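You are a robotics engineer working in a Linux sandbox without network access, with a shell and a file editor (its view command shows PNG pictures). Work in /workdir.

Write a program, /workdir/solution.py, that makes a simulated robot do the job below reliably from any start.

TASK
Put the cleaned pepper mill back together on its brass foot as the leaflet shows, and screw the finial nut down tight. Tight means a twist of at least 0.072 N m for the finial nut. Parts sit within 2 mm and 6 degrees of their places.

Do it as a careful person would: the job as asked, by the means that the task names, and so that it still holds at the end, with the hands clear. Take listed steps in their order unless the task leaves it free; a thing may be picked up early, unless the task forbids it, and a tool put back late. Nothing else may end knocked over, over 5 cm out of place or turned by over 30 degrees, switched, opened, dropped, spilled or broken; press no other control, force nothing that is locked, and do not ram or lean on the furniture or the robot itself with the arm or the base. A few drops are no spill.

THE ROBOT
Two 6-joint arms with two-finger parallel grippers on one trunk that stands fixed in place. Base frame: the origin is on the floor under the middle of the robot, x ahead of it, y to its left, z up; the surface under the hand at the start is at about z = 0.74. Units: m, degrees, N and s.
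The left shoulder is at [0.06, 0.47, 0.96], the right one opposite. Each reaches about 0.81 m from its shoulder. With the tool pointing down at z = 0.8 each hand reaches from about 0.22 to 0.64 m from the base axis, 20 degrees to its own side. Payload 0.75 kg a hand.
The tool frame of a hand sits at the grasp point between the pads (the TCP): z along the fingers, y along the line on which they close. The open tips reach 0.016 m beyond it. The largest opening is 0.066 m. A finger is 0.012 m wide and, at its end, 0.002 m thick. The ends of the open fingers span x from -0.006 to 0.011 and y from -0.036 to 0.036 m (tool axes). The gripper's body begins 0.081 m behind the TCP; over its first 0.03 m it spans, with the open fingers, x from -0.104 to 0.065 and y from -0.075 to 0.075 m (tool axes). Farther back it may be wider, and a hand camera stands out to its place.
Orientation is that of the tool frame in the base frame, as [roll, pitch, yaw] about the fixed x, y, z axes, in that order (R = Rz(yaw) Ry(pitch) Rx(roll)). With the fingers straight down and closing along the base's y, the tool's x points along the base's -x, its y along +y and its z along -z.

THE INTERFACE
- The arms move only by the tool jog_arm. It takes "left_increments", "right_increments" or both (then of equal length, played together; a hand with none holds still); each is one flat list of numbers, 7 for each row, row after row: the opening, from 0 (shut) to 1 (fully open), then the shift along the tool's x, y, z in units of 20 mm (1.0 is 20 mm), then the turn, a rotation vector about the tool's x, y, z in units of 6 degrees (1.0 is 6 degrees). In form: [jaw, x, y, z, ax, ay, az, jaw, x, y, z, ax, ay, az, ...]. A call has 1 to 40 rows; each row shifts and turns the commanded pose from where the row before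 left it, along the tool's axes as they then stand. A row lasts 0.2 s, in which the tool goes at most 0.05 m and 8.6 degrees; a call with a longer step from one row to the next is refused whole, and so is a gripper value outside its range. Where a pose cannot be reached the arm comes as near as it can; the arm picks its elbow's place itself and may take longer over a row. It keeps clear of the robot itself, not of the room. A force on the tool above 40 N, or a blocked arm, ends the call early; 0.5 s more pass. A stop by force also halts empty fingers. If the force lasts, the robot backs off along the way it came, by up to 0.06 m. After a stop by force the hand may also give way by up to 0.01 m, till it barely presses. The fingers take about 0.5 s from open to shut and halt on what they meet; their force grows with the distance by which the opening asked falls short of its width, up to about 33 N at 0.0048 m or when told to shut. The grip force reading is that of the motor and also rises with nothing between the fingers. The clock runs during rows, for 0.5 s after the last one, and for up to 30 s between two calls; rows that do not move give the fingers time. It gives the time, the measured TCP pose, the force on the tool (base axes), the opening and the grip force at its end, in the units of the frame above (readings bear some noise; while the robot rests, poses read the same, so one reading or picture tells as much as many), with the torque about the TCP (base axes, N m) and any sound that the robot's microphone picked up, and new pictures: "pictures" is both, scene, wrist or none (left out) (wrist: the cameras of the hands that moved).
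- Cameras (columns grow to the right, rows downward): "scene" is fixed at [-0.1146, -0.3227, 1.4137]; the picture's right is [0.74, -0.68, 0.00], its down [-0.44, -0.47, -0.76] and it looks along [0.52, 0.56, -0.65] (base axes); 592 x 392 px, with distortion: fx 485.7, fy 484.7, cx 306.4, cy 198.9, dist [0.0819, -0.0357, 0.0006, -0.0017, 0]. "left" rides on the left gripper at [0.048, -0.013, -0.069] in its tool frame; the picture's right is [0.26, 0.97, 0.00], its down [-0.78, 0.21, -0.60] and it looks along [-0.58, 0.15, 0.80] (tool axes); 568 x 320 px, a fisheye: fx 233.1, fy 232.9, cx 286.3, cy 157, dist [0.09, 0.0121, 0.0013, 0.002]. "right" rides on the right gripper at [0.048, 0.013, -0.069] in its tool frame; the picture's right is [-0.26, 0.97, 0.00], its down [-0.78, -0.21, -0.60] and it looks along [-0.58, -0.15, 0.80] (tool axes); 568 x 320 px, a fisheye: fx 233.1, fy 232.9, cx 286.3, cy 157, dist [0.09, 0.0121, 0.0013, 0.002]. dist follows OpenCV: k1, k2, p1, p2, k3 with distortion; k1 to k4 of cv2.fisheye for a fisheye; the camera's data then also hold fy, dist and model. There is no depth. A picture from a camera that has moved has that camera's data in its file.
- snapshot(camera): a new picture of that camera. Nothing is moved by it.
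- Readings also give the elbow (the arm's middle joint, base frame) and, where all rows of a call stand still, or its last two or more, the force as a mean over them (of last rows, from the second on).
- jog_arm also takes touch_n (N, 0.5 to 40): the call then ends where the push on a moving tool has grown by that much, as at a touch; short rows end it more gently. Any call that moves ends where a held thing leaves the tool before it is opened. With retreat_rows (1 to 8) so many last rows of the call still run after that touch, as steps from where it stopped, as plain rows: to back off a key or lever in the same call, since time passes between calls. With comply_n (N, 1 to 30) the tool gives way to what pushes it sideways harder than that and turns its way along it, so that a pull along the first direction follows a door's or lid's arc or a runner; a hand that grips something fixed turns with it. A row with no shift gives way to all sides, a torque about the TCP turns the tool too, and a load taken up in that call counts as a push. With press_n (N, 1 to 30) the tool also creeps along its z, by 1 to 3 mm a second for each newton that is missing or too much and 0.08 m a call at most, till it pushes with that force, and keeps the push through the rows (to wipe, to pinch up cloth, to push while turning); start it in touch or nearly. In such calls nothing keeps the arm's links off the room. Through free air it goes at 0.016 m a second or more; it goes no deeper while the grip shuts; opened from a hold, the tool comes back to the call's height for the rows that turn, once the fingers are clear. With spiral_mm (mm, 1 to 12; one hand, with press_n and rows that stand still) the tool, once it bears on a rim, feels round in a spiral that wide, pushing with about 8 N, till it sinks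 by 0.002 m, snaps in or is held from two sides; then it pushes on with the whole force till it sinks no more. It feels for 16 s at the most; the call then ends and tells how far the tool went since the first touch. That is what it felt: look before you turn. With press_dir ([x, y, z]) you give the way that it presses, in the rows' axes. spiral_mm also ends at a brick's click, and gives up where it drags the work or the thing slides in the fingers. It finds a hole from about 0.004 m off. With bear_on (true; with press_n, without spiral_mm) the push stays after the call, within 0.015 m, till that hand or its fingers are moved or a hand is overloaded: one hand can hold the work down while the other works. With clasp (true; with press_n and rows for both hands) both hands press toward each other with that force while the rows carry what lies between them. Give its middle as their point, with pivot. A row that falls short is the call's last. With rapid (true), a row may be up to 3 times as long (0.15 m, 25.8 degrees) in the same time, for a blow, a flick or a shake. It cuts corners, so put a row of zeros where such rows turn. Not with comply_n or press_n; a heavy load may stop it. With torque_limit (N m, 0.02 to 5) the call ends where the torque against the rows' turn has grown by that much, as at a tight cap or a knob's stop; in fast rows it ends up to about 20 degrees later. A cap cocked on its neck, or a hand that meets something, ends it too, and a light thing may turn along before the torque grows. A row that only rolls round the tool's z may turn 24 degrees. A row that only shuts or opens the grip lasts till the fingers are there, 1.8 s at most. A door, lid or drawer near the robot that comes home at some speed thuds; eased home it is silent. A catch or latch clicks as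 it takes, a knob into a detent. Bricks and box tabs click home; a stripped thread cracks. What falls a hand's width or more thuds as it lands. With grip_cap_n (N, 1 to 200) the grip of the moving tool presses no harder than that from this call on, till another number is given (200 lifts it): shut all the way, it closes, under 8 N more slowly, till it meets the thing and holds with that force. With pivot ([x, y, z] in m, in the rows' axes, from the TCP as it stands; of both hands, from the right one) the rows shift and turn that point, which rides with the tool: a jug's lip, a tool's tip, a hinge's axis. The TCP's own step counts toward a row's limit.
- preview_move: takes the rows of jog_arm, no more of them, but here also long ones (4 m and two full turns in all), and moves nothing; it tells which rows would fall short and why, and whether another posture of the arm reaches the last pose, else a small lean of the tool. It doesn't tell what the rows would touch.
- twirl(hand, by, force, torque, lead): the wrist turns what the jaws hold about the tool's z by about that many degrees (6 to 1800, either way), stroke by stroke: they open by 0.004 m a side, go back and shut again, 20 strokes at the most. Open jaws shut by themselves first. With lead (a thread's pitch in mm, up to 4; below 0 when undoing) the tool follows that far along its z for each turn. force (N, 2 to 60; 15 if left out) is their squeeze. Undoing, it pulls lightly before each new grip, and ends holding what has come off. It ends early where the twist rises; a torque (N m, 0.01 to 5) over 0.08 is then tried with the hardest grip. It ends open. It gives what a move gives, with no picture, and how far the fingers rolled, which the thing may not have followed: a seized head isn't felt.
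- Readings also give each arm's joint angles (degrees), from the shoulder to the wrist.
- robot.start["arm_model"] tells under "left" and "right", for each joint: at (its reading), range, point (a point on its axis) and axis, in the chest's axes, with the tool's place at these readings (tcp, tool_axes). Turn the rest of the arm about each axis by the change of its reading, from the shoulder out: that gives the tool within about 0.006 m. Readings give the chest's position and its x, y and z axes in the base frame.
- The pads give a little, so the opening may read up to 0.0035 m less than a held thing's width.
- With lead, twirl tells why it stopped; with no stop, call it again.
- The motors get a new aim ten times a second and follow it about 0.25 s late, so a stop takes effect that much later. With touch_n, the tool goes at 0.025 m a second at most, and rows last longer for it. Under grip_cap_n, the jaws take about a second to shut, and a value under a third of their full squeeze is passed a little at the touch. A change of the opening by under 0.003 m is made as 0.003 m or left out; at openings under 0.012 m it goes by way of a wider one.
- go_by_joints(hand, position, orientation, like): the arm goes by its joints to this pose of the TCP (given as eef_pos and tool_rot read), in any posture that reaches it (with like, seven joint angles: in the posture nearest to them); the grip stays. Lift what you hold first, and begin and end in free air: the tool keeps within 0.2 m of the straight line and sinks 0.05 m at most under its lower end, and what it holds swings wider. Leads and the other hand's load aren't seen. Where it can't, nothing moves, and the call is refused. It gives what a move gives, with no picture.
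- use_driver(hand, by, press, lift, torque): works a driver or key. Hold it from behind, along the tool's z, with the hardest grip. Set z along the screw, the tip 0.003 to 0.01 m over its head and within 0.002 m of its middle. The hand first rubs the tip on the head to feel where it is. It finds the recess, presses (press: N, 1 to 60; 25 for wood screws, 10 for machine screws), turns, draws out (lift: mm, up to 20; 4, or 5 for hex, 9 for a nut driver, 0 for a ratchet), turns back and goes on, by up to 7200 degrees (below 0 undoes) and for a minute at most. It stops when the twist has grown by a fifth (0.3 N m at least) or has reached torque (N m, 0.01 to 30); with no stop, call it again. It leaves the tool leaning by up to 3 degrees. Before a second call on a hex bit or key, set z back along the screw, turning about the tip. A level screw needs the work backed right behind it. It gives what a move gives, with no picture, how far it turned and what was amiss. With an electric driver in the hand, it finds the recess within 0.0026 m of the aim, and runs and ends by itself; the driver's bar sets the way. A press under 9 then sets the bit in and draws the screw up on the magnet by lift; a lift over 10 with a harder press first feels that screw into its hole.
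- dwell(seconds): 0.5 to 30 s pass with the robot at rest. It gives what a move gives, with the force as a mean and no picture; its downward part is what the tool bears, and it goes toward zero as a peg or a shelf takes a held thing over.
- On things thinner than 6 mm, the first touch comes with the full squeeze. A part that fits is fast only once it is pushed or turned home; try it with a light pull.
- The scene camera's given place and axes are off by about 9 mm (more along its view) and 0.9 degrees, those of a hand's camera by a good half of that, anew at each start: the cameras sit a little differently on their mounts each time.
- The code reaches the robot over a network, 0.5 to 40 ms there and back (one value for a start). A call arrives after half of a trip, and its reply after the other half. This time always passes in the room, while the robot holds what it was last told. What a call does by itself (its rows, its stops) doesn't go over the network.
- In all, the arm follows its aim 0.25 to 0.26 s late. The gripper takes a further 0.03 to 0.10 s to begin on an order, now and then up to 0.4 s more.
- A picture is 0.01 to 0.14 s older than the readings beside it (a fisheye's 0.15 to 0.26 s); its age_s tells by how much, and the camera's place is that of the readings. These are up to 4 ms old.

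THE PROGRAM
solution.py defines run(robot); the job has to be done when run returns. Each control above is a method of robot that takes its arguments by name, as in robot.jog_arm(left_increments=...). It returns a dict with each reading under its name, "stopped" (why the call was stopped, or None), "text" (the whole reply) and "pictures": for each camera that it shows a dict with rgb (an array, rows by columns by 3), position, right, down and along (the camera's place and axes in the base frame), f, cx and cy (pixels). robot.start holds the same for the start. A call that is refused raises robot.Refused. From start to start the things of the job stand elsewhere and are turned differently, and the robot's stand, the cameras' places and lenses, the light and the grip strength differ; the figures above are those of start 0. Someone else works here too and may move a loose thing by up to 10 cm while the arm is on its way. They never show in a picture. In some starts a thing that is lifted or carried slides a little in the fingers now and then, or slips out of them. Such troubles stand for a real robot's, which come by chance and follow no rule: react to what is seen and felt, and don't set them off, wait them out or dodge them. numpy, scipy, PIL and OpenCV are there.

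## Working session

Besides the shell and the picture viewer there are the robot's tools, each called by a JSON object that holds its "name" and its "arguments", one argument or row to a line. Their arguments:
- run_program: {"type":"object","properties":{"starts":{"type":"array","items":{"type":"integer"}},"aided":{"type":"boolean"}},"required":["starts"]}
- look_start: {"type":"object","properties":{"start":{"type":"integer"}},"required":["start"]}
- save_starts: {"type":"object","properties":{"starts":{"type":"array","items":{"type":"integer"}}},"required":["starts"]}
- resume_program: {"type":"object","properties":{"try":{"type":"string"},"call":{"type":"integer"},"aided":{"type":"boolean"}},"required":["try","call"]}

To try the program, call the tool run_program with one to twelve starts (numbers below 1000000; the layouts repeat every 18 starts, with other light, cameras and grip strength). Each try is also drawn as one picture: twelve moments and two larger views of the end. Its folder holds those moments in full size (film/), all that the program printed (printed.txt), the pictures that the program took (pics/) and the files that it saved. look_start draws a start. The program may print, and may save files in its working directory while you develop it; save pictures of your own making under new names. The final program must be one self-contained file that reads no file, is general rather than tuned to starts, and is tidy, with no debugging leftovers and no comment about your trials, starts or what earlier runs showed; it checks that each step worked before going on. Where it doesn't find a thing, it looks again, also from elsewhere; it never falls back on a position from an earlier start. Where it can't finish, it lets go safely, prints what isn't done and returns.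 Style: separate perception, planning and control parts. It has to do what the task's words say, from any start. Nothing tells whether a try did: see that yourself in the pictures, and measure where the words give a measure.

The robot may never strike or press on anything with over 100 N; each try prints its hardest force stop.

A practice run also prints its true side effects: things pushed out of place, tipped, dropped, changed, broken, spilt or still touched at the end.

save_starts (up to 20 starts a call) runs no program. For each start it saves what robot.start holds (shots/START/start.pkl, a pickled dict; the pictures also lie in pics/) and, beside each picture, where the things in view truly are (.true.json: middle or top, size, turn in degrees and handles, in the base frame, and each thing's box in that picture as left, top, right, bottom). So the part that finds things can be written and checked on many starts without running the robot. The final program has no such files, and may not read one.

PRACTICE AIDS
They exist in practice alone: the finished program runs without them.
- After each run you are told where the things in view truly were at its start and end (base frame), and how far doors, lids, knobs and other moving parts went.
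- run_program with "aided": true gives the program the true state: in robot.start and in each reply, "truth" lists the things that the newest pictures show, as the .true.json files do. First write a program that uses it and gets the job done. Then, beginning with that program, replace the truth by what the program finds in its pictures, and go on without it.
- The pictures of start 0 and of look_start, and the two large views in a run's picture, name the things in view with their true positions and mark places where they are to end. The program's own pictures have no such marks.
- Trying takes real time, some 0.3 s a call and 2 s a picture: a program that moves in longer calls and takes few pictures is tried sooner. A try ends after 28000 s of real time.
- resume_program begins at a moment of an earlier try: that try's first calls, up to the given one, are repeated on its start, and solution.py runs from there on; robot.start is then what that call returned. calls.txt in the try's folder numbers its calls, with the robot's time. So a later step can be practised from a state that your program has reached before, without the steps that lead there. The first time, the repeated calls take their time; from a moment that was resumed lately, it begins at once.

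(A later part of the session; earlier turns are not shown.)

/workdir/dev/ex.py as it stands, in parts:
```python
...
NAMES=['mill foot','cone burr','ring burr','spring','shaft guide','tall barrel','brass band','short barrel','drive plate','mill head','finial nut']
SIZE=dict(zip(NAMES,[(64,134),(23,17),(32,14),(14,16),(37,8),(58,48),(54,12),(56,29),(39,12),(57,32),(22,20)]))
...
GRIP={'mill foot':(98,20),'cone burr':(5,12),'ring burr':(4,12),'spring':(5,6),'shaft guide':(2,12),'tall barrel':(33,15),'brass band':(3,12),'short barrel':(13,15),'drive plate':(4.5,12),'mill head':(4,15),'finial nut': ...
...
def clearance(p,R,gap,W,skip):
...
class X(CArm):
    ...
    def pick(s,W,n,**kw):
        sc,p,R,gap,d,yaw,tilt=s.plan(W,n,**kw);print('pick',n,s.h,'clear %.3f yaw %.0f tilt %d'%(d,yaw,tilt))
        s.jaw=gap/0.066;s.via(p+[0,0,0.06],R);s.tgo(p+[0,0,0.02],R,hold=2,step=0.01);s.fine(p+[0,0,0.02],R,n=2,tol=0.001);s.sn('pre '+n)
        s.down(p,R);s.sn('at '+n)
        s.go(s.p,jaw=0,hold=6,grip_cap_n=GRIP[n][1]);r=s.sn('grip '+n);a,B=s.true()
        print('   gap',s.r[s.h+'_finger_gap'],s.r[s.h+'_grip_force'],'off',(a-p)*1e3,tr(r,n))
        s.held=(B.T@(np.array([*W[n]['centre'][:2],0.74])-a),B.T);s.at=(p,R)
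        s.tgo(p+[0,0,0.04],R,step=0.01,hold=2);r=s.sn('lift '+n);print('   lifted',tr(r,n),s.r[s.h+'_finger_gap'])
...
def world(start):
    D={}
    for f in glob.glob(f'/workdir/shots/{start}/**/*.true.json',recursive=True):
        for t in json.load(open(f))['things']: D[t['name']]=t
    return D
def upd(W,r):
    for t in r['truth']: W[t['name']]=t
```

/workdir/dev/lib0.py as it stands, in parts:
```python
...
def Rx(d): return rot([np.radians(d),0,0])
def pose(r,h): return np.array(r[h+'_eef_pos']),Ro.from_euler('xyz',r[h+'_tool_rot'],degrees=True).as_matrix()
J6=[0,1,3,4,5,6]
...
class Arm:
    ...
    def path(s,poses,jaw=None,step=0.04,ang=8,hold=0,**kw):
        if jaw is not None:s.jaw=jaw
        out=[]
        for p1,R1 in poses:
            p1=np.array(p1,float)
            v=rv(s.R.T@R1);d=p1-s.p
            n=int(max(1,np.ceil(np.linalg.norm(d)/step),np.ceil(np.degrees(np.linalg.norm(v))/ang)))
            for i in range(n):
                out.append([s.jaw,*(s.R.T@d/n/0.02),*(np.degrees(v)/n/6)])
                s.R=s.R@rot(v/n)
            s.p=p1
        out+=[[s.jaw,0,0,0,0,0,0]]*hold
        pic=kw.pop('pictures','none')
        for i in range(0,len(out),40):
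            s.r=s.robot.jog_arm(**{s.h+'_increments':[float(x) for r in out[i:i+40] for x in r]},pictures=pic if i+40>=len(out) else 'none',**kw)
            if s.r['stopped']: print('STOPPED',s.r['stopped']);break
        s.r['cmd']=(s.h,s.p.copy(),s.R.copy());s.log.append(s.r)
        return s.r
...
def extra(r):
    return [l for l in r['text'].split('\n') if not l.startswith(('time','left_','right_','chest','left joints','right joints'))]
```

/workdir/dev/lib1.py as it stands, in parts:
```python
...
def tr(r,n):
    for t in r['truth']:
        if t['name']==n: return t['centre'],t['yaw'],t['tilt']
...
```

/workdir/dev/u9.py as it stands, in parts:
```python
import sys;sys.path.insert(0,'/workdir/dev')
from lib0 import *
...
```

```bash
mkdir -p /workdir/src; cd /workdir; cat > src/a_geometry.py <<'E'
import itertools
import math

import cv2
import numpy as np
from scipy.optimize import least_squares
from scipy.spatial.transform import Rotation

# =====================================================================
# Geometry and kinematics (metres and radians unless a name says otherwise)
# =====================================================================

MM = 1e-3
DEG = math.pi / 180
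UP = np.array([0.0, 0.0, 1.0])
DOWN = np.diag([-1.0, 1.0, -1.0])   # tool axes with the fingers straight down
TABLE = 0.74
HANDS = ("left", "right")

SHOULDER = {"left": np.array([0.06, 0.47, 0.96]), "right": np.array([0.06, -0.47, 0.96])}
UPPER_ARM = np.array([0.0596, 0.0, 0.3])
FOREARM = 0.3
WRIST_TO_TCP = 0.1998
JOINT_LOW = np.array([-175, -104, 2, -175, -105, -175]) * DEG
JOINT_HIGH = np.array([175, 70, 178, 175, 126, 175]) * DEG


def rot_x(a):
    c, s = math.cos(a), math.sin(a)
    return np.array([[1, 0, 0], [0, c, -s], [0, s, c]])


def rot_y(a):
    c, s = math.cos(a), math.sin(a)
    return np.array([[c, 0, s], [0, 1, 0], [-s, 0, c]])


def rot_z(a):
    c, s = math.cos(a), math.sin(a)
    return np.array([[c, -s, 0], [s, c, 0], [0, 0, 1]])


def rotation(vector):
    return cv2.Rodrigues(np.asarray(vector, float))[0]


def rotation_vector(matrix):
    return Rotation.from_matrix(matrix).as_rotvec()


def wrap(angle, period=2 * math.pi):
    return (angle + period / 2) % period - period / 2


def norm(vector):
    return float(np.linalg.norm(vector))


def at_height(point, z):
    return np.array([point[0], point[1], z])


def forward(hand, q):
    """Tool pose of the nominal arm at joint angles q."""
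    waist = rot_z(-q[0])
    forearm = waist @ rot_y(q[1] + q[2])
    axes = forearm @ rot_z(-q[3]) @ rot_y(q[4]) @ rot_z(-q[5])
    elbow = SHOULDER[hand] + waist @ rot_y(q[1]) @ UPPER_ARM
    return elbow + FOREARM * forearm[:, 2] + WRIST_TO_TCP * axes[:, 2], axes


def inverse(hand, point, axes):
    """Joint angles of the nominal arm (elbow up, wrist bent down); None beyond its reach."""
    w = point - WRIST_TO_TCP * axes[:, 2] - SHOULDER[hand]
    upper, reach = norm(UPPER_ARM), norm(w)
    cosine = (reach ** 2 - upper ** 2 - FOREARM ** 2) / (2 * upper * FOREARM)
    if abs(cosine) >= 1:
        return None
    bend, crank = math.acos(cosine), math.atan2(UPPER_ARM[0], UPPER_ARM[2])
    lead = math.atan2(FOREARM * math.sin(bend), upper + FOREARM * cosine)
    q0, q1, q2 = -math.atan2(w[1], w[0]), math.atan2(math.hypot(w[0], w[1]), w[2]) - lead - crank, bend + crank
    m = (rot_z(-q0) @ rot_y(q1 + q2)).T @ axes
    return np.array([q0, q1, q2, -math.atan2(m[1, 2], m[0, 2]), math.acos(np.clip(m[2, 2], -1, 1)),
                     -math.atan2(m[2, 1], -m[2, 0])])


class ArmModel:
    """An arm's kinematics with the errors that calibration has found in it."""

    CAMERA_AT = {"left": np.array([47.67, -12.57, -69.71]) * MM, "right": np.array([47.56, 12.65, -69.28]) * MM}

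    def __init__(self, hand, camera_axes):
        self.hand = hand
        self.offsets = np.zeros(6)          # of the joints' readings
        self.shift = np.zeros(3)            # of the arm's base
        self.lean = np.eye(3)               # of the arm's base
        self.camera_at = self.CAMERA_AT[hand].copy()
        self.camera_axes = camera_axes      # right, down, along, in tool axes

    def tool(self, q):
        point, axes = forward(self.hand, q + self.offsets)
        base = SHOULDER[self.hand]
        return base + self.shift + self.lean @ (point - base), self.lean @ axes

    def camera(self, q):
        point, axes = self.tool(q)
        return point + axes @ self.camera_at, axes @ self.camera_axes

    def joints(self, point, axes, margin=1 * DEG):
        """Joint readings that put the tool at a pose; None if it is out of reach."""
        base = SHOULDER[self.hand]
        q = inverse(self.hand, base + self.lean.T @ (point - base - self.shift), self.lean.T @ axes)
        if q is None:
            return None
        q = q - self.offsets
        inside = (q > JOINT_LOW + margin).all() and (q < JOINT_HIGH - margin).all()
        return q if inside and q[2] > 16 * DEG + 3 * margin and q[4] > 12 * DEG else None

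    def bearing(self, point):
        d = point[:2] - SHOULDER[self.hand][:2]
        return math.atan2(d[1], d[0])
E
cat > src/e_arm.py <<'E'
from a_geometry import *
# =====================================================================
# Control: one arm
# =====================================================================

class Trouble(Exception):
    """A step did not go as planned."""


class Arm:
    """Moves one arm in the calibrated frame and makes up for its joints' friction."""

    FRICTION = np.array([0.30, 0.60, 0.48, 0.17, 0.15, 0.22]) * DEG    # half of each joint's dead band
    FULL_GAP = 0.066

    def __init__(self, robot, model):
        self.robot, self.model, self.hand = robot, model, model.hand
        self.jaw = 1.0
        self.sag = np.array([0, -0.45, 0, 0, -0.2, 0]) * DEG            # middle of each dead band
        self.read(robot.start)
        self.aim = self.q.copy()

    def read(self, reply):
        self.reply = reply
        axes = Rotation.from_euler("xyz", reply[self.hand + "_tool_rot"], degrees=True).as_matrix()
        self.q = inverse(self.hand, np.array(reply[self.hand + "_eef_pos"]), axes)
        self.gap = reply[self.hand + "_finger_gap"]

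    @property
    def pose(self):
        return self.model.tool(self.q)

    def send(self, aims, rest=0, **options):
        """Run the commanded joint angles through the aims, one row each; True unless stopped."""
        rows, (point, axes) = [], forward(self.hand, self.aim)
        for aim in list(aims) + [aims[-1] if len(aims) else self.aim] * rest:
            next_point, next_axes = forward(self.hand, aim)
            shift, turn = axes.T @ (next_point - point), rotation_vector(axes.T @ next_axes)
            rows.append([self.jaw, *(shift / 0.02), *(turn / (6 * DEG))])
            point, axes, self.aim = next_point, next_axes, aim
        for first in range(0, len(rows), 40):
            flat = [float(value) for row in rows[first:first + 40] for value in row]
            self.read(self.robot.jog_arm(**{self.hand + "_increments": flat}, pictures="none", **options))
            if self.reply["stopped"] or "out of reach" in self.reply["text"]:
                self.aim = self.q.copy()
                return False
        return True

    def follow(self, path, rest=0, free=True, **options):
        """Move the joints along a path, each led by its dead band."""
        aims, last = [], self.q
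        lead, heading = self.aim - self.q, np.zeros(6)
        for q in path:
            moves = np.abs(q - last) > 0.07 * DEG
            heading = np.where(moves, np.sign(q - last), heading)
            lead = np.where(heading != 0, self.sag + heading * self.FRICTION, self.sag)
            last = np.where(moves, q, last)
            aims.append(q + lead)
        before = self.q
        done = self.send(aims, rest, **options)
        if done and free:
            slid = heading * (self.q - before) > 0.5 * DEG
            seen = self.aim - self.q - heading * self.FRICTION
            self.sag = np.where(slid, 0.3 * self.sag + 0.7 * seen, self.sag)
        return done

    def line(self, point, axes=None, step=0.03, **options):
        """Move the tool on a straight line."""
        start, start_axes = self.pose
        turn = np.zeros(3) if axes is None else rotation_vector(start_axes.T @ axes)
        count = max(1, math.ceil(norm(point - start) / step), math.ceil(norm(turn) / (6 * DEG)))
        path = [self.model.joints(start + (point - start) * t, start_axes @ rotation(turn * t), margin=0)
                for t in np.arange(1, count + 1) / count]
        if any(q is None for q in path):
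            raise Trouble("a straight move leaves the %s arm's reach" % self.hand)
        return self.follow(path, **options)

    def swing(self, goal, **options):
        """Move all joints evenly to the goal."""
        count = math.ceil(np.abs(goal - self.q) @ [1.0, 1.0, 1.0, 0.5, 0.5, 0.0] / (6 * DEG))
        count = max(count, math.ceil(np.abs(goal - self.q).sum() / (7.5 * DEG)), 1)
        return self.follow([self.q + (goal - self.q) * (i + 1) / count for i in range(count)], **options)

    def wrist_turns(self, shift, held):
        """Turns of forearm, wrist and hand that shift a point of the tool sideways and keep its heading."""
        point, axes = self.pose
        columns = []
        for joint in (3, 4, 5):
            p, a = self.model.tool(self.q + 1e-4 * np.eye(6)[joint])
            columns.append([*(p + a @ held - point - axes @ held)[:2], rotation_vector(a @ axes.T)[2]])
        return np.r_[0, 0, 0, np.linalg.solve(np.array(columns).T / 1e-4, [shift[0], shift[1], 0])]

    def trim(self, target, held, tolerance=0.5 * MM, tries=6):
        """Bring a point of the tool over the target by the wrist, whose steps are the finest."""
        for attempt in range(tries + 1):
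            point, axes = self.pose
            error = (target - point - axes @ held)[:2]
            if norm(error) < tolerance or attempt == tries:
                return norm(error)
            turns = self.wrist_turns(error, held)
            self.send([self.aim + np.where(np.abs(turns) > 0.07 * DEG, turns, 0)], rest=1)

    def grip(self, force):
        self.jaw = 0.0
        self.send([], rest=4, grip_cap_n=force)

    def open(self, gap):
        self.jaw = min(1.0, gap / self.FULL_GAP)
        self.send([], rest=2)
E
cat > dev/ex2.py <<'E'
import sys;sys.path[:0]=['/workdir/dev','/workdir/src']
from e_arm import *
import pickle
from ex import NAMES,SIZE,GRIP,clearance,world,upd,tr,extra
np.set_printoptions(precision=2,suppress=True,linewidth=200)
PARK={'left':np.array([0.33,0.50,1.04]),'right':np.array([0.33,-0.47,1.04])}
def models():
    cal=pickle.load(open('/workdir/v/cal13.pkl','rb'));out={}
    for h,c in cal.items():
        m=ArmModel(h,c['cR']);m.offsets=c['dq'];m.shift=c['t'];m.lean=c['Q'];m.camera_at=c['cp'];out[h]=m
    return out
class E(Arm):
    log=[]
    def send(s,*a,**k):
        ok=super().send(*a,**k)
        if not ok or extra(s.reply): print('  !',extra(s.reply))
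        s.log.append(dict(h=s.hand,aim=s.aim,q=s.q,t=s.reply['time'],gap=s.gap));return ok
    def sn(s,tag):
        r=s.robot.snapshot(camera=s.hand);r.update(tag=tag,h=s.hand,q=s.q,gap=s.gap,cam=s.model.camera(s.q),tool=s.pose,t=s.reply['time']);s.log.append(r);return r
    def via(s,p,R,z=0.96,**kw):
        a,B=s.pose
        def high(p,R):
            up=at_height(p,max(z,p[2]))
            while s.model.joints(up,R,2*DEG) is None: up[:2]+=(SHOULDER[s.hand][:2]-up[:2])*0.02
            return up
        if a[2]<z-0.005: s.line(high(a,B),B)
        s.swing(s.model.joints(high(p,R),R));s.line(p,R,**kw)
    def park(s): s.via(PARK[s.hand],DOWN)
    def plan(s,W,n,yaws=None):
        c=np.array(W[n]['centre']);best=None;b=s.model.bearing(c);gap=min(0.066,SIZE[n][0]/1e3+0.016) if n!='mill foot' else 0.03
        for yaw in (np.arange(-165,166,15)*DEG+b if yaws is None else yaws):
            R=rot_z(yaw)@DOWN;p=at_height(c,0.74+GRIP[n][0]/1e3)-R@[0.004,0,0.016]
            if any(s.model.joints(p+UP*z,R,3*DEG) is None for z in (0,0.04)): continue
            d=min(clearance(p+[0,0,z],R,gap,W,[n]) for z in (0,0.02,0.04,0.06))
            sc=min(d,0.012)-abs(wrap(yaw-b))*1e-3
            if best is None or sc>best[0]: best=(sc,p,R,gap,d,yaw)
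        return best
    def pick(s,W,n,force=None,**kw):
        sc,p,R,gap,d,yaw=s.plan(W,n,**kw);s.jaw=gap/0.066
        s.via(p+UP*0.05,R);s.line(p+UP*0.025,R,step=0.01,rest=1);e0=s.pose[0]-p;s.trim(p,np.zeros(3),0.001,3);s.sn('pre '+n)
        s.line(p,None,step=0.006,rest=1);e1=s.pose[0]-p
        s.grip(force or GRIP[n][1]);r=s.sn('grip '+n);upd(W,r);a,B=s.pose
        s.held=B.T@(at_height(W[n]['centre'],0.74)-a);s.hax=B.T@rot_z(W[n]['yaw']*DEG);s.at=(p,R)
        print('pick',n,'e0',e0*1e3,'e1',e1*1e3,'gap',s.gap,'held',s.held*1e3)
        s.line(p+UP*0.05,R,step=0.012,rest=1);s.sn('lift '+n)
    def bottom(s): p,R=s.pose;return p+R@s.held
E
cat > solution.py <<'E'
import sys;sys.path.insert(0,'/workdir/dev')
from ex2 import *
def lower(A,T,z,R=None,step=0.003):
    p,B=A.pose;B=B if R is None else R
    A.line(at_height(T,z)-B@A.held,B,step=step,rest=1,free=False)
    print('   lower to %.1f:'%((z-0.74)*1e3),(A.bottom()-at_height(T,0.74))*1e3,A.reply[A.hand+'_ft_force'])
def wiggle(A,T,r,yaw,n=16):
    base=A.aim.copy();aims=[]
    for i in range(n):
        a=i*2.4;rr=r*(1 if i<n-1 else 0)
        aims.append(base+A.wrist_turns(rr*np.array([np.cos(a),np.sin(a)]),A.held)+np.eye(6)[5]*yaw*DEG*np.sin(i*0.8)*(i<n-1))
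    A.send(aims,rest=1);print('   wiggle',r,yaw,(A.bottom()-at_height(T,0.74))*1e3,A.reply[A.hand+'_ft_force'])
def run(robot):
    W=world(13);M=models();L,R=[E(robot,M[h]) for h in HANDS]
    try:
        for A in (L,R): A.line(at_height(A.pose[0],1.04));A.swing(A.model.joints(PARK[A.hand],DOWN))
        n='cone burr';L.pick(W,n,20);A=L
        for off,dy in (((0,0),0),((1.2,0),0),((0,1.2),3),((-1.2,0),-3),((0,-1.2),0),((2.2,0),6),((0,2.2),-6),((-1.6,-1.6),10)):
            upd(W,robot.snapshot(camera='scene'));F=W['mill foot'];T=np.array(F['centre'])+np.r_[off,0]*MM;print('try',off,dy,F['centre'],F['yaw'])
            Rs=[rot_z((F['yaw']+90*k+dy)*DEG)@A.hax.T for k in range(4)]
            Rt=min(Rs,key=lambda B:abs(A.model.joints(at_height(T,0.89),B,-1)[5]))
            A.via(at_height(T,0.91)-Rt@A.held,Rt,z=0.93)
            A.line(at_height(T,0.893)-Rt@A.held,Rt,step=0.006,rest=1);print('  ',(A.bottom()-at_height(T,0.893))*1e3)
            A.line(at_height(T,0.879)-Rt@A.held,Rt,step=0.004,rest=1);print('  ',(A.bottom()-at_height(T,0.879))*1e3,end=' ')
            print('trim %.2f'%(A.trim(T,A.held)*1e3));A.sn('hover')
            lower(A,T,0.867)
            if A.bottom()[2]>0.871: wiggle(A,T,0.0015,0)
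            if A.bottom()[2]<0.872:
                lower(A,T,0.854)
                for rr,yy in ((0.0012,3),(0.0018,6),(0.0025,10)):
                    if A.bottom()[2]>0.8585: wiggle(A,T,rr,yy)
                r=A.sn('in');print('  ',tr(r,n),tr(r,'mill foot'))
                if A.bottom()[2]<0.8585: lower(A,A.bottom(),0.84)
            A.line(A.pose[0]+UP*0.06,None,step=0.006,rest=1,free=False);r=A.sn('out');print('  ',tr(r,n),tr(r,'mill foot'))
        A.via(A.at[0]+UP*0.03,A.at[1]);A.line(A.at[0],A.at[1],step=0.006);A.open(0.04);A.park()
    finally:
        pickle.dump(E.log,open('log.pkl','wb'))
E
cat > dev/dry.py <<'E'
import sys;sys.path[:0]=['/workdir','/workdir/dev','/workdir/src']
from ex2 import *
from lib0 import pose,Ro
import solution,os
st=pickle.load(open('/workdir/shots/13/start.pkl','rb'))
class Fake:
    def __init__(s):
        s.start=st;s.P={h:pose(st,h) for h in ('left','right')};s.n=0;s.rows=0;s.pics=0
    def rep(s):
        r=dict(stopped=None,text='time',time=0,truth=list(world(13).values()),pictures={})
        for h in s.P:
            r.update({h+'_eef_pos':s.P[h][0],h+'_tool_rot':Ro.from_matrix(s.P[h][1]).as_euler('xyz',degrees=True),h+'_finger_gap':0.02,h+'_grip_force':0,h+'_ft_force':[0,0,0],h+'_ft_torque':[0,0,0]})
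        return r
    def jog_arm(s,**k):
        s.n+=1
        for h in s.P:
            for r in np.reshape(k.get(h+'_increments',[]),(-1,7)):
                assert norm(r[1:4])<2.5 and norm(r[4:])*6<8.6,r
                p,R=s.P[h];s.P[h]=(p+R@r[1:4]*0.02,R@rotation(np.radians(r[4:]*6)));s.rows+=1
        return s.rep()
    def twirl(s,**k): return s.rep()
    def snapshot(s,camera): s.pics+=1;return s.rep()
os.chdir('/tmp');f=Fake();solution.run(f);print(f.n,f.rows,f.pics)
E
python3 - <<'E'
import sys;sys.path[:0]=['/workdir/dev','/workdir/src']
from a_geometry import *
import pickle
from lib0 import pose
st=pickle.load(open('/workdir/shots/13/start.pkl','rb'))
for h in HANDS:
    q=inverse(h,*pose(st,h));print(np.degrees(q),st[h+'_joint angles'],forward(h,q)[0]-pose(st,h)[0])
E
python3 dev/dry.py | tail -12
```

```text
[50.717 10.76  83.798  0.045 86.645 50.508] [50.7, 10.8, 0.0, 83.8, 0.1, 86.6, 50.5] [ 0. -0.  0.]
[-53.697  25.009  62.129  -0.044  94.141 -53.292] [53.7, 25.1, 0.0, 62.1, 0.0, 94.2, 53.3] [0. 0. 0.]
   ([0.463, 0.162, 0.749], 61.0, 0) ([0.444, 0.077, 0.807], -33.0, 0)
   lower to 100.0: [ 1.1   1.91 97.37] [0, 0, 0]
   ([0.463, 0.162, 0.749], 61.0, 0) ([0.444, 0.077, 0.807], -33.0, 0)
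try (-1.6, -1.6) 10 [0.444, 0.077, 0.807] -33.0
   [ 2.01  4.31 -9.32]
   [-2.04 -3.46  8.73] trim 0.00
   lower to 127.0: [  0.48   2.7  118.11] [0, 0, 0]
   lower to 114.0: [  1.35  -2.42 109.93] [0, 0, 0]
   ([0.463, 0.162, 0.749], 61.0, 0) ([0.444, 0.077, 0.807], -33.0, 0)
   lower to 100.0: [ 0.19  3.03 91.08] [0, 0, 0]
   ([0.463, 0.162, 0.749], 61.0, 0) ([0.444, 0.077, 0.807], -33.0, 0)
94 500 35
```

```bash
cd /workdir; sed -i "s/m.offsets=c\['dq'\];/m.offsets=c['dq']*(np.array([-1,1,1,-1,1,-1]) if h=='right' else 1);/" dev/ex2.py; sed -i 's/        lead, heading = self.aim - self.q, np.zeros(6)/        heading = np.zeros(6)/' src/e_arm.py
```

```text
(no output)
```

{"name": "run_program", "arguments": {
  "starts": [13],
  "aided": true
}}

```text
start 13: the program ran to its end; ended at 189 s after 155 calls; force stops 0; side effects: none; picture: runs/009_start13/film.png
truly, at the start (base frame, m): mill foot middle [0.444, 0.077, 0.807], turned -33.0 degrees; cone burr middle [0.463, 0.162, 0.749], turned 61.0 degrees; ring burr middle [0.232, -0.036, 0.747], turned -77.0 degrees; spring middle [0.453, 0.373, 0.748], turned -167.0 degrees; shaft guide middle [0.305, 0.139, 0.744], turned 67.0 degrees; tall barrel middle [0.28, 0.233, 0.764], turned -15.0 degrees; brass band middle [0.382, 0.188, 0.746], turned 30.0 degrees; short barrel middle [0.455, -0.096, 0.754], turned 108.0 degrees; drive plate middle [0.519, -0.174, 0.746], turned -111.0 degrees; mill head middle [0.349, 0.406, 0.756], turned -34.0 degrees; finial nut middle [0.371, 0.046, 0.75], turned -2.0 degrees; pepper mill leaflet middle [0.62, 0.087, 0.873], turned -90.0 degrees; blue napkin middle [0.35, -0.461, 0.759], its own corners [[0.266, -0.464, 0.75], [0.344, -0.569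, 0.742], [0.392, -0.362, 0.76], [0.319, -0.343, 0.743]], 21% lying open
truly, at the end (base frame, m): mill foot middle [0.44, 0.079, 0.807], turned -20.0 degrees; cone burr middle [0.46, 0.161, 0.749], turned 63.0 degrees; ring burr middle [0.232, -0.036, 0.747], turned -77.0 degrees; spring middle [0.453, 0.373, 0.748], turned -167.0 degrees; shaft guide middle [0.305, 0.139, 0.744], turned 67.0 degrees; tall barrel middle [0.28, 0.233, 0.764], turned -15.0 degrees; brass band middle [0.382, 0.188, 0.746], turned 30.0 degrees; short barrel middle [0.455, -0.096, 0.754], turned 108.0 degrees; drive plate middle [0.519, -0.174, 0.746], turned -111.0 degrees; mill head middle [0.349, 0.406, 0.756], turned -34.0 degrees; finial nut middle [0.371, 0.046, 0.75], turned -2.0 degrees; blue napkin middle [0.35, -0.461, 0.759], its own corners [[0.266, -0.464, 0.75], [0.344, -0.569, 0.742], [0.392, -0.362, 0.76], [0.319, -0.343, 0.743]], 21% lying open; folded orange t-shirt middle [0.312, 0.765, 0.771], turned -89.0 degrees; folded orange t-shirt middle [0.315, 0.769, 0.75], turned -91.0 degrees
 [  0.2   -1.11 116.15] [2.0, -2.0, 3.8]
   ([0.444, 0.077, 0.865], 61.0, 0) ([0.444, 0.077, 0.807], -33.0, 0)
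   lower to 100.0: [ -0.19  -0.48 101.35] [4.0, -4.0, 2.4]
   ([0.445, 0.077, 0.908], 61.0, 1) ([0.444, 0.077, 0.807], -33.0, 0)
try (-1.2, 0) -3 [0.444, 0.077, 0.807] -33.0
   [ 0.08 -0.52  0.35]
   [-1.43  0.66 -2.45] trim 0.43
   lower to 127.0: [  1.18  -0.46 129.12] [2.8, -2.6, 3.9]
   lower to 114.0: [  0.85  -0.35 115.8 ] [0.7, -0.2, 3.2]
   ([0.444, 0.077, 0.864], 55.0, 1) ([0.444, 0.077, 0.807], -33.0, 0)
   lower to 100.0: [  0.66  -0.41 101.62] [2.0, -2.7, 4.0]
   ([0.445, 0.076, 0.911], 55.0, 1) ([0.444, 0.077, 0.807], -33.0, 0)
try (0, -1.2) 0 [0.444, 0.077, 0.807] -33.0
   [0.58 0.02 3.46]
   [-0.06  0.09 -0.96] trim 0.11
   lower to 127.0: [  0.04  -0.14 128.25] [3.9, -3.1, 2.9]
   lower to 114.0: [  1.06  -0.87 120.55] [6.8, -6.3, 9.3]
   wiggle 0.0012 3 [ -0.44   0.92 111.35] [4.2, -2.6, 2.1]
   ([0.444, 0.077, 0.86], 57.0, 5) ([0.444, 0.077, 0.807], -32.0, 0)
   lower to 100.0: [  1.02  -0.85 104.36] [2.3, -3.3, 5.4]
   ([0.446, 0.075, 0.915], 58.0, 3) ([0.444, 0.077, 0.807], -32.0, 0)
try (2.2, 0) 6 [0.444, 0.077, 0.807] -32.0
   [-0.55 -0.42 -2.67]
   [-0.48  0.23  0.27] trim 0.25
   lower to 127.0: [ -1.     0.19 127.16] [-1.7, 1.6, 3.2]
   lower to 114.0: [ -1.22  -0.28 115.85] [2.8, -2.7, 4.1]
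   ([0.445, 0.077, 0.865], 65.0, 3) ([0.445, 0.077, 0.807], -32.0, 1)
   lower to 100.0: [ -0.56  -0.48 102.43] [1.7, -1.4, 4.1]
   ([0.444, 0.077, 0.911], 65.0, 1) ([0.444, 0.077, 0.807], -29.0, 0)
try (0, 2.2) -6 [0.444, 0.077, 0.807] -29.0
   [-0.94  1.22 -4.22]
   [ 0.35 -1.17  6.56] trim 0.62
   lower to 127.0: [ -0.72  -0.91 131.05] [-1.8, 2.0, 1.5]
   wiggle 0.0015 0 [ -1.16  -0.63 127.75] [-2.8, 2.6, 0.5]
   lower to 114.0: [ -0.65  -1.77 118.33] [3.2, -3.2, 3.2]
   ([0.444, 0.078, 0.867], 56.0, 1) ([0.444, 0.078, 0.807], -29.0, 0)
   lower to 100.0: [  0.07  -0.32 103.15] [4.2, -3.1, 4.0]
   ([0.443, 0.077, 0.913], 56.0, 1) ([0.443, 0.077, 0.807], -30.0, 0)
try (-1.6, -1.6) 10 [0.443, 0.077, 0.807] -30.0
   [-0.68 -0.72 -0.53]
   [-0.38 -1.59  3.56] trim 0.86
   lower to 127.0: [ -0.34   0.1  128.23] [3.6, -1.7, 3.8]
   lower to 114.0: [  2.03   0.98 119.77] [3.0, -2.9, 7.8]
   wiggle 0.0012 3 [  0.06   1.97 114.24] [-3.7, 6.4, 1.6]
   ([0.442, 0.077, 0.864], 70.0, 5) ([0.442, 0.078, 0.807], -25.0, 0)
   lower to 100.0: [ -0.5   -0.65 103.33] [2.6, -2.0, 3.9]
   ([0.44, 0.078, 0.909], 71.0, 3) ([0.44, 0.079, 0.807], -20.0, 0)
```

```bash
cd /workdir; cat runs/009_start13/printed.txt | cut -c1-200
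```

```text
pick cone burr e0 [ 0.52 -0.93 24.95] e1 [ 0.57  0.55 -1.87] gap 0.0212 held [ 4.96 -1.05 19.22]
try (0, 0) 0 [0.444, 0.077, 0.807] -33.0
   [ 1.56 -0.04  0.39]
   [ 1.21 -0.46  4.27] trim 0.39
   lower to 127.0: [  0.33   0.11 128.36] [2.6, -3.1, 3.2]
   lower to 114.0: [  0.2    0.17 114.97] [1.6, -2.6, 3.9]
   ([0.444, 0.077, 0.863], 57.0, 0) ([0.444, 0.077, 0.807], -33.0, 0)
   lower to 100.0: [-0.28 -0.27 99.97] [-2.2, 2.0, 2.3]
   ([0.444, 0.078, 0.905], 57.0, 1) ([0.444, 0.077, 0.807], -33.0, 0)
try (1.2, 0) 0 [0.444, 0.077, 0.807] -33.0
   [ 1.26 -0.61  0.29]
   [ 0.73 -0.8   0.47] trim 0.36
   lower to 127.0: [ -0.57   0.02 127.36] [3.0, -3.4, 2.4]
   lower to 114.0: [ -0.53  -0.48 113.95] [1.8, -2.0, 3.5]
   ([0.445, 0.077, 0.863], 57.0, 0) ([0.444, 0.077, 0.807], -33.0, 0)
   lower to 100.0: [ -0.25   0.44 100.27] [0.4, -1.2, 3.4]
   ([0.444, 0.077, 0.905], 57.0, 1) ([0.444, 0.077, 0.807], -33.0, 0)
try (0, 1.2) 3 [0.444, 0.077, 0.807] -33.0
   [ 0.07 -0.19  0.65]
   [-0.32 -0.39  0.55] trim 0.10
   lower to 127.0: [ -0.05  -0.16 128.66] [-0.7, 1.3, 2.8]
   lower to 114.0: [  0.2   -1.11 116.15] [2.0, -2.0, 3.8]
   ([0.444, 0.077, 0.865], 61.0, 0) ([0.444, 0.077, 0.807], -33.0, 0)
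   lower to 100.0: [ -0.19  -0.48 101.35] [4.0, -4.0, 2.4]
   ([0.445, 0.077, 0.908], 61.0, 1) ([0.444, 0.077, 0.807], -33.0, 0)
try (-1.2, 0) -3 [0.444, 0.077, 0.807] -33.0
   [ 0.08 -0.52  0.35]
   [-1.43  0.66 -2.45] trim 0.43
   lower to 127.0: [  1.18  -0.46 129.12] [2.8, -2.6, 3.9]
   lower to 114.0: [  0.85  -0.35 115.8 ] [0.7, -0.2, 3.2]
   ([0.444, 0.077, 0.864], 55.0, 1) ([0.444, 0.077, 0.807], -33.0, 0)
   lower to 100.0: [  0.66  -0.41 101.62] [2.0, -2.7, 4.0]
   ([0.445, 0.076, 0.911], 55.0, 1) ([0.444, 0.077, 0.807], -33.0, 0)
try (0, -1.2) 0 [0.444, 0.077, 0.807] -33.0
   [0.58 0.02 3.46]
   [-0.06  0.09 -0.96] trim 0.11
   lower to 127.0: [  0.04  -0.14 128.25] [3.9, -3.1, 2.9]
   lower to 114.0: [  1.06  -0.87 120.55] [6.8, -6.3, 9.3]
   wiggle 0.0012 3 [ -0.44   0.92 111.35] [4.2, -2.6, 2.1]
   ([0.444, 0.077, 0.86], 57.0, 5) ([0.444, 0.077, 0.807], -32.0, 0)
   lower to 100.0: [  1.02  -0.85 104.36] [2.3, -3.3, 5.4]
   ([0.446, 0.075, 0.915], 58.0, 3) ([0.444, 0.077, 0.807], -32.0, 0)
try (2.2, 0) 6 [0.444, 0.077, 0.807] -32.0
   [-0.55 -0.42 -2.67]
   [-0.48  0.23  0.27] trim 0.25
   lower to 127.0: [ -1.     0.19 127.16] [-1.7, 1.6, 3.2]
   lower to 114.0: [ -1.22  -0.28 115.85] [2.8, -2.7, 4.1]
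   ([0.445, 0.077, 0.865], 65.0, 3) ([0.445, 0.077, 0.807], -32.0, 1)
   lower to 100.0: [ -0.56  -0.48 102.43] [1.7, -1.4, 4.1]
   ([0.444, 0.077, 0.911], 65.0, 1) ([0.444, 0.077, 0.807], -29.0, 0)
try (0, 2.2) -6 [0.444, 0.077, 0.807] -29.0
   [-0.94  1.22 -4.22]
   [ 0.35 -1.17  6.56] trim 0.62
   lower to 127.0: [ -0.72  -0.91 131.05] [-1.8, 2.0, 1.5]
   wiggle 0.0015 0 [ -1.16  -0.63 127.75] [-2.8, 2.6, 0.5]
   lower to 114.0: [ -0.65  -1.77 118.33] [3.2, -3.2, 3.2]
   ([0.444, 0.078, 0.867], 56.0, 1) ([0.444, 0.078, 0.807], -29.0, 0)
   lower to 100.0: [  0.07  -0.32 103.15] [4.2, -3.1, 4.0]
   ([0.443, 0.077, 0.913], 56.0, 1) ([0.443, 0.077, 0.807], -30.0, 0)
try (-1.6, -1.6) 10 [0.443, 0.077, 0.807] -30.0
   [-0.68 -0.72 -0.53]
   [-0.38 -1.59  3.56] trim 0.86
   lower to 127.0: [ -0.34   0.1  128.23] [3.6, -1.7, 3.8]
   lower to 114.0: [  2.03   0.98 119.77] [3.0, -2.9, 7.8]
   wiggle 0.0012 3 [  0.06   1.97 114.24] [-3.7, 6.4, 1.6]
   ([0.442, 0.077, 0.864], 70.0, 5) ([0.442, 0.078, 0.807], -25.0, 0)
   lower to 100.0: [ -0.5   -0.65 103.33] [2.6, -2.0, 3.9]
   ([0.44, 0.078, 0.909], 71.0, 3) ([0.44, 0.079, 0.807], -20.0, 0)
```

```bash
cd /workdir; cat > solution.py <<'E'
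import sys;sys.path.insert(0,'/workdir/dev')
from ex2 import *
def lower(A,T,z,R=None,step=0.003):
    p,B=A.pose;B=B if R is None else R
    A.line(at_height(T,z)-B@A.held,B,step=step,rest=1,free=False)
    print('   lower to %.1f:'%((z-0.74)*1e3),(A.bottom()-at_height(T,0.74))*1e3,A.reply[A.hand+'_ft_force'])
    return A.bottom()[2]-z
def wiggle(A,T,r,yaw,n=12):
    base=A.aim.copy();aims=[]
    for i in range(n):
        a=i*2.4;rr=r*(1 if i<n-1 else 0)
        aims.append(base+A.wrist_turns(rr*np.array([np.cos(a),np.sin(a)]),A.held)+np.eye(6)[5]*yaw*DEG*np.sin(i*0.8)*(i<n-1))
    z=A.bottom()[2];A.send(aims,rest=1);print('   wiggle',r,yaw,(A.bottom()-at_height(T,0.74))*1e3,A.reply[A.hand+'_ft_force']);return z-A.bottom()[2]
GRIP['tall barrel']=(35,20)
def run(robot):
    W=world(13);M=models();L,R=[E(robot,M[h]) for h in HANDS]
    try:
        for A in (L,R): A.line(at_height(A.pose[0],1.04));A.swing(A.model.joints(PARK[A.hand],DOWN))
        n='mill foot';L.pick(W,n,25,yaws=[W[n]['yaw']*DEG]);S=np.array([0.315,-0.01,0.74]);R2=rot_z(-60*DEG)@DOWN
        L.line(S+UP*0.045-R2@L.held,R2,step=0.02);L.line(S+UP*0.015-R2@L.held,R2,step=0.008,rest=1);lower(L,S,0.737,R2)
        L.open(0.03);L.line(L.pose[0]+UP*0.07,rest=1);upd(W,L.sn('foot'));L.jaw=1;L.park()
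        for n in NAMES[1:]:
            upd(W,robot.snapshot(camera='scene'))
            A=R if W[n]['centre'][1]<0 else L
            A.pick(W,n,20);upd(W,robot.snapshot(camera='scene'));F=W['mill foot'];T=np.array(F['centre']);print(F['centre'],F['yaw'])
            Rs=[rot_z((F['yaw']+90*k)*DEG)@A.hax.T for k in range(4)] if n in('cone burr','drive plate') else [rot_z(A.model.bearing(T))@DOWN]
            Rt=min(Rs,key=lambda B:abs(A.model.joints(at_height(T,0.89),B,-1)[5]))
            A.via(at_height(T,0.90)-Rt@A.held,Rt,z=0.90-(Rt@A.held)[2])
            A.line(at_height(T,0.879)-Rt@A.held,Rt,step=0.004,rest=1);print('  ',(A.bottom()-at_height(T,0.879))*1e3,end=' ')
            print('trim %.2f'%(A.trim(T,A.held,0.0007)*1e3));A.sn('hover '+n)
            low=0.802+(Rt@A.held)[2];z=0.874
            while z>low+0.002:
                z=max(low,A.bottom()[2]-0.008)
                if lower(A,T,z)>0.0045:
                    r=A.sn('stall '+n);print('   ',tr(r,n))
                    if wiggle(A,T,0.0015,4)<0.002 and wiggle(A,T,0.0025,8)<0.002: break
            r=A.sn('low '+n);print('  ',tr(r,n),tr(r,'mill foot'))
            if n=='finial nut': break
            A.open(A.gap+0.012);print(extra(A.reply));A.line(at_height(A.pose[0],0.90),step=0.015,rest=1);r=A.sn('done '+n);print('  DONE',tr(r,n),tr(r,'mill foot'))
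            A.jaw=1;A.park()
    finally:
        pickle.dump(E.log,open('log.pkl','wb'))
E
python3 dev/dry.py | tail -2
```

```text
pick ring burr e0 [-2.76  5.88 27.5 ] e1 [-0.22 -5.35 -3.11] gap 0.02 held [ 3.33 -5.83 16.78]
[0.444, 0.077, 0.807] -33.0Traceback (most recent call last):
  File "/workdir/dev/dry.py", line 23, in <module>
    os.chdir('/tmp');f=Fake();solution.run(f);print(f.n,f.rows,f.pics)
                              ~~~~~~~~~~~~^^^
  File "/workdir/solution.py", line 27, in run
    Rt=min(Rs,key=lambda B:abs(A.model.joints(at_height(T,0.89),B,-1)[5]))
  File "/workdir/solution.py", line 27, in <lambda>
    Rt=min(Rs,key=lambda B:abs(A.model.joints(at_height(T,0.89),B,-1)[5]))
                               ~~~~~~~~~~~~~~~~~~~~~~~~~~~~~~~~~~~~~~^^^
TypeError: 'NoneType' object is not subscriptable
```

{"name": "run_program", "arguments": {
  "starts": [13],
  "aided": true
}}

```text
start 13: the program ran to its end; ended at 630 s after 432 calls; force stops 0; side effects: pm knob is still touched; picture: runs/010_start13/film.png
truly, at the start (base frame, m): mill foot middle [0.444, 0.077, 0.807], turned -33.0 degrees; cone burr middle [0.463, 0.162, 0.749], turned 61.0 degrees; ring burr middle [0.232, -0.036, 0.747], turned -77.0 degrees; spring middle [0.453, 0.373, 0.748], turned -167.0 degrees; shaft guide middle [0.305, 0.139, 0.744], turned 67.0 degrees; tall barrel middle [0.28, 0.233, 0.764], turned -15.0 degrees; brass band middle [0.382, 0.188, 0.746], turned 30.0 degrees; short barrel middle [0.455, -0.096, 0.754], turned 108.0 degrees; drive plate middle [0.519, -0.174, 0.746], turned -111.0 degrees; mill head middle [0.349, 0.406, 0.756], turned -34.0 degrees; finial nut middle [0.371, 0.046, 0.75], turned -2.0 degrees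; pepper mill leaflet middle [0.62, 0.087, 0.873], turned -90.0 degrees; blue napkin middle [0.35, -0.461, 0.759], its own corners [[0.266, -0.464, 0.75], [0.344, -0.569, 0.742], [0.392, -0.362, 0.76], [0.319, -0.343, 0.743]], 21% lying open
truly, at the end (base frame, m): mill foot middle [0.328, -0.014, 0.807], turned -68.0 degrees; tall barrel middle [0.328, -0.015, 0.776], turned -24.0 degrees; brass band middle [0.328, -0.015, 0.8], turned 22.0 degrees; short barrel middle [0.328, -0.015, 0.815], turned 113.0 degrees; drive plate middle [0.328, -0.014, 0.836], turned -157.0 degrees; mill head middle [0.512, -0.111, 0.763], turned -129.0 degrees; finial nut middle [0.328, -0.014, 0.878], turned -105.0 degrees; blue napkin middle [0.35, -0.461, 0.759], its own corners [[0.266, -0.464, 0.75], [0.344, -0.569, 0.742], [0.392, -0.362, 0.76], [0.319, -0.343, 0.743]], 21% lying open; pepper mill leaflet middle [0.62, 0.087, 0.873], turned -90.0 degrees
   ([0.329, -0.013, 0.823], 109.0, 5)
   wiggle 0.0015 4 [ 0.96 -1.82 64.08] [3.1, 4.0, 1.2]
   lower to 56.1: [ 2.35  1.48 63.04] [2.0, 4.4, 6.1]
    ([0.33, -0.011, 0.818], 109.0, 6)
   wiggle 0.0015 4 [ 1.07  1.59 61.47] [-0.8, -1.5, 2.4]
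   wiggle 0.0025 8 [ 0.15  0.98 60.01] [1.0, -1.6, 2.5]
   ([0.327, -0.012, 0.816], 110.0, 1) ([0.328, -0.012, 0.807], -72.0, 0)
[]
  DONE ([0.327, -0.012, 0.815], 110.0, 0) ([0.328, -0.012, 0.807], -72.0, 0)
pick drive plate e0 [ 0.57  0.88 26.37] e1 [-0.62  1.08  0.49] gap 0.0167 held [ 4.9   0.88 18.46]
[0.328, -0.012, 0.807] -72.0
   [ 3.63 -1.72  3.89] trim 0.62
   lower to 133.0: [  2.69  -1.22 134.52] [0.8, 2.1, 3.0]
   lower to 126.5: [  3.97   0.22 132.49] [4.1, 6.6, 11.3]
    ([0.332, -0.012, 0.879], -162.0, 6)
   wiggle 0.0015 4 [  3.58   0.17 132.79] [-5.3, -10.3, 5.8]
   wiggle 0.0025 8 [  3.07   0.87 132.52] [-2.1, -4.3, 6.7]
   ([0.331, -0.011, 0.879], -162.0, 6) ([0.328, -0.012, 0.807], -72.0, 0)
[]
  DONE ([0.328, -0.012, 0.836], -161.0, 0) ([0.328, -0.012, 0.807], -72.0, 0)
pick mill head e0 [ 2.06 -2.76 23.83] e1 [ 0.7  -2.86 -0.82] gap 0.0551 held [ 4.08 -0.01 18.09]
[0.328, -0.012, 0.807] -72.0
   [5.98 5.4  0.57] trim 0.59
   lower to 128.2: [  4.73   3.8  127.68] [0.6, 0.1, 2.7]
   lower to 119.7: [  7.11   3.3  123.12] [5.4, -6.4, 9.1]
   lower to 115.1: [  7.84   2.19 122.61] [3.6, -4.6, 10.2]
    ([0.334, -0.011, 0.879], -75.0, 5)
   wiggle 0.0015 4 [  7.84   0.75 121.32] [5.6, -10.3, 10.6]
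   wiggle 0.0025 8 [  7.1    0.1  121.18] [-0.4, -1.0, 7.0]
   ([0.334, -0.014, 0.878], -73.0, 10) ([0.328, -0.011, 0.807], -72.0, 0)
  ! ['heard: thud']
['heard: thud']
  DONE ([0.512, -0.111, 0.763], -129.0, 141) ([0.328, -0.012, 0.807], -72.0, 0)
pick finial nut e0 [ 3.33  0.63 24.74] e1 [ 3.45  2.61 -1.35] gap 0.0212 held [ 9.27 -0.73 21.69]
[0.328, -0.012, 0.807] -72.0
   [-0.05  1.2  -2.79] trim 0.35
   lower to 126.0: [  0.92  -1.21 132.18] [1.3, -2.7, 7.2]
    ([0.33, -0.014, 0.882], -114.0, 11)
   wiggle 0.0015 4 [  0.54  -0.01 128.13] [-8.5, 12.8, 2.3]
   lower to 120.1: [  1.53  -1.88 128.  ] [3.1, -7.0, 11.6]
    ([0.33, -0.014, 0.878], -105.0, 1)
   wiggle 0.0015 4 [  1.24  -1.48 125.64] [6.4, -12.0, 10.7]
   lower to 117.6: [  1.3   -1.19 125.63] [8.8, -16.0, 5.1]
    ([0.329, -0.013, 0.878], -105.0, 0)
   wiggle 0.0015 4 [  1.16  -1.32 125.55] [1.0, -3.6, 0.6]
   wiggle 0.0025 8 [  0.72  -2.51 125.03] [8.0, -16.1, 5.3]
   ([0.328, -0.014, 0.878], -105.0, 0) ([0.328, -0.014, 0.807], -68.0, 0)
```

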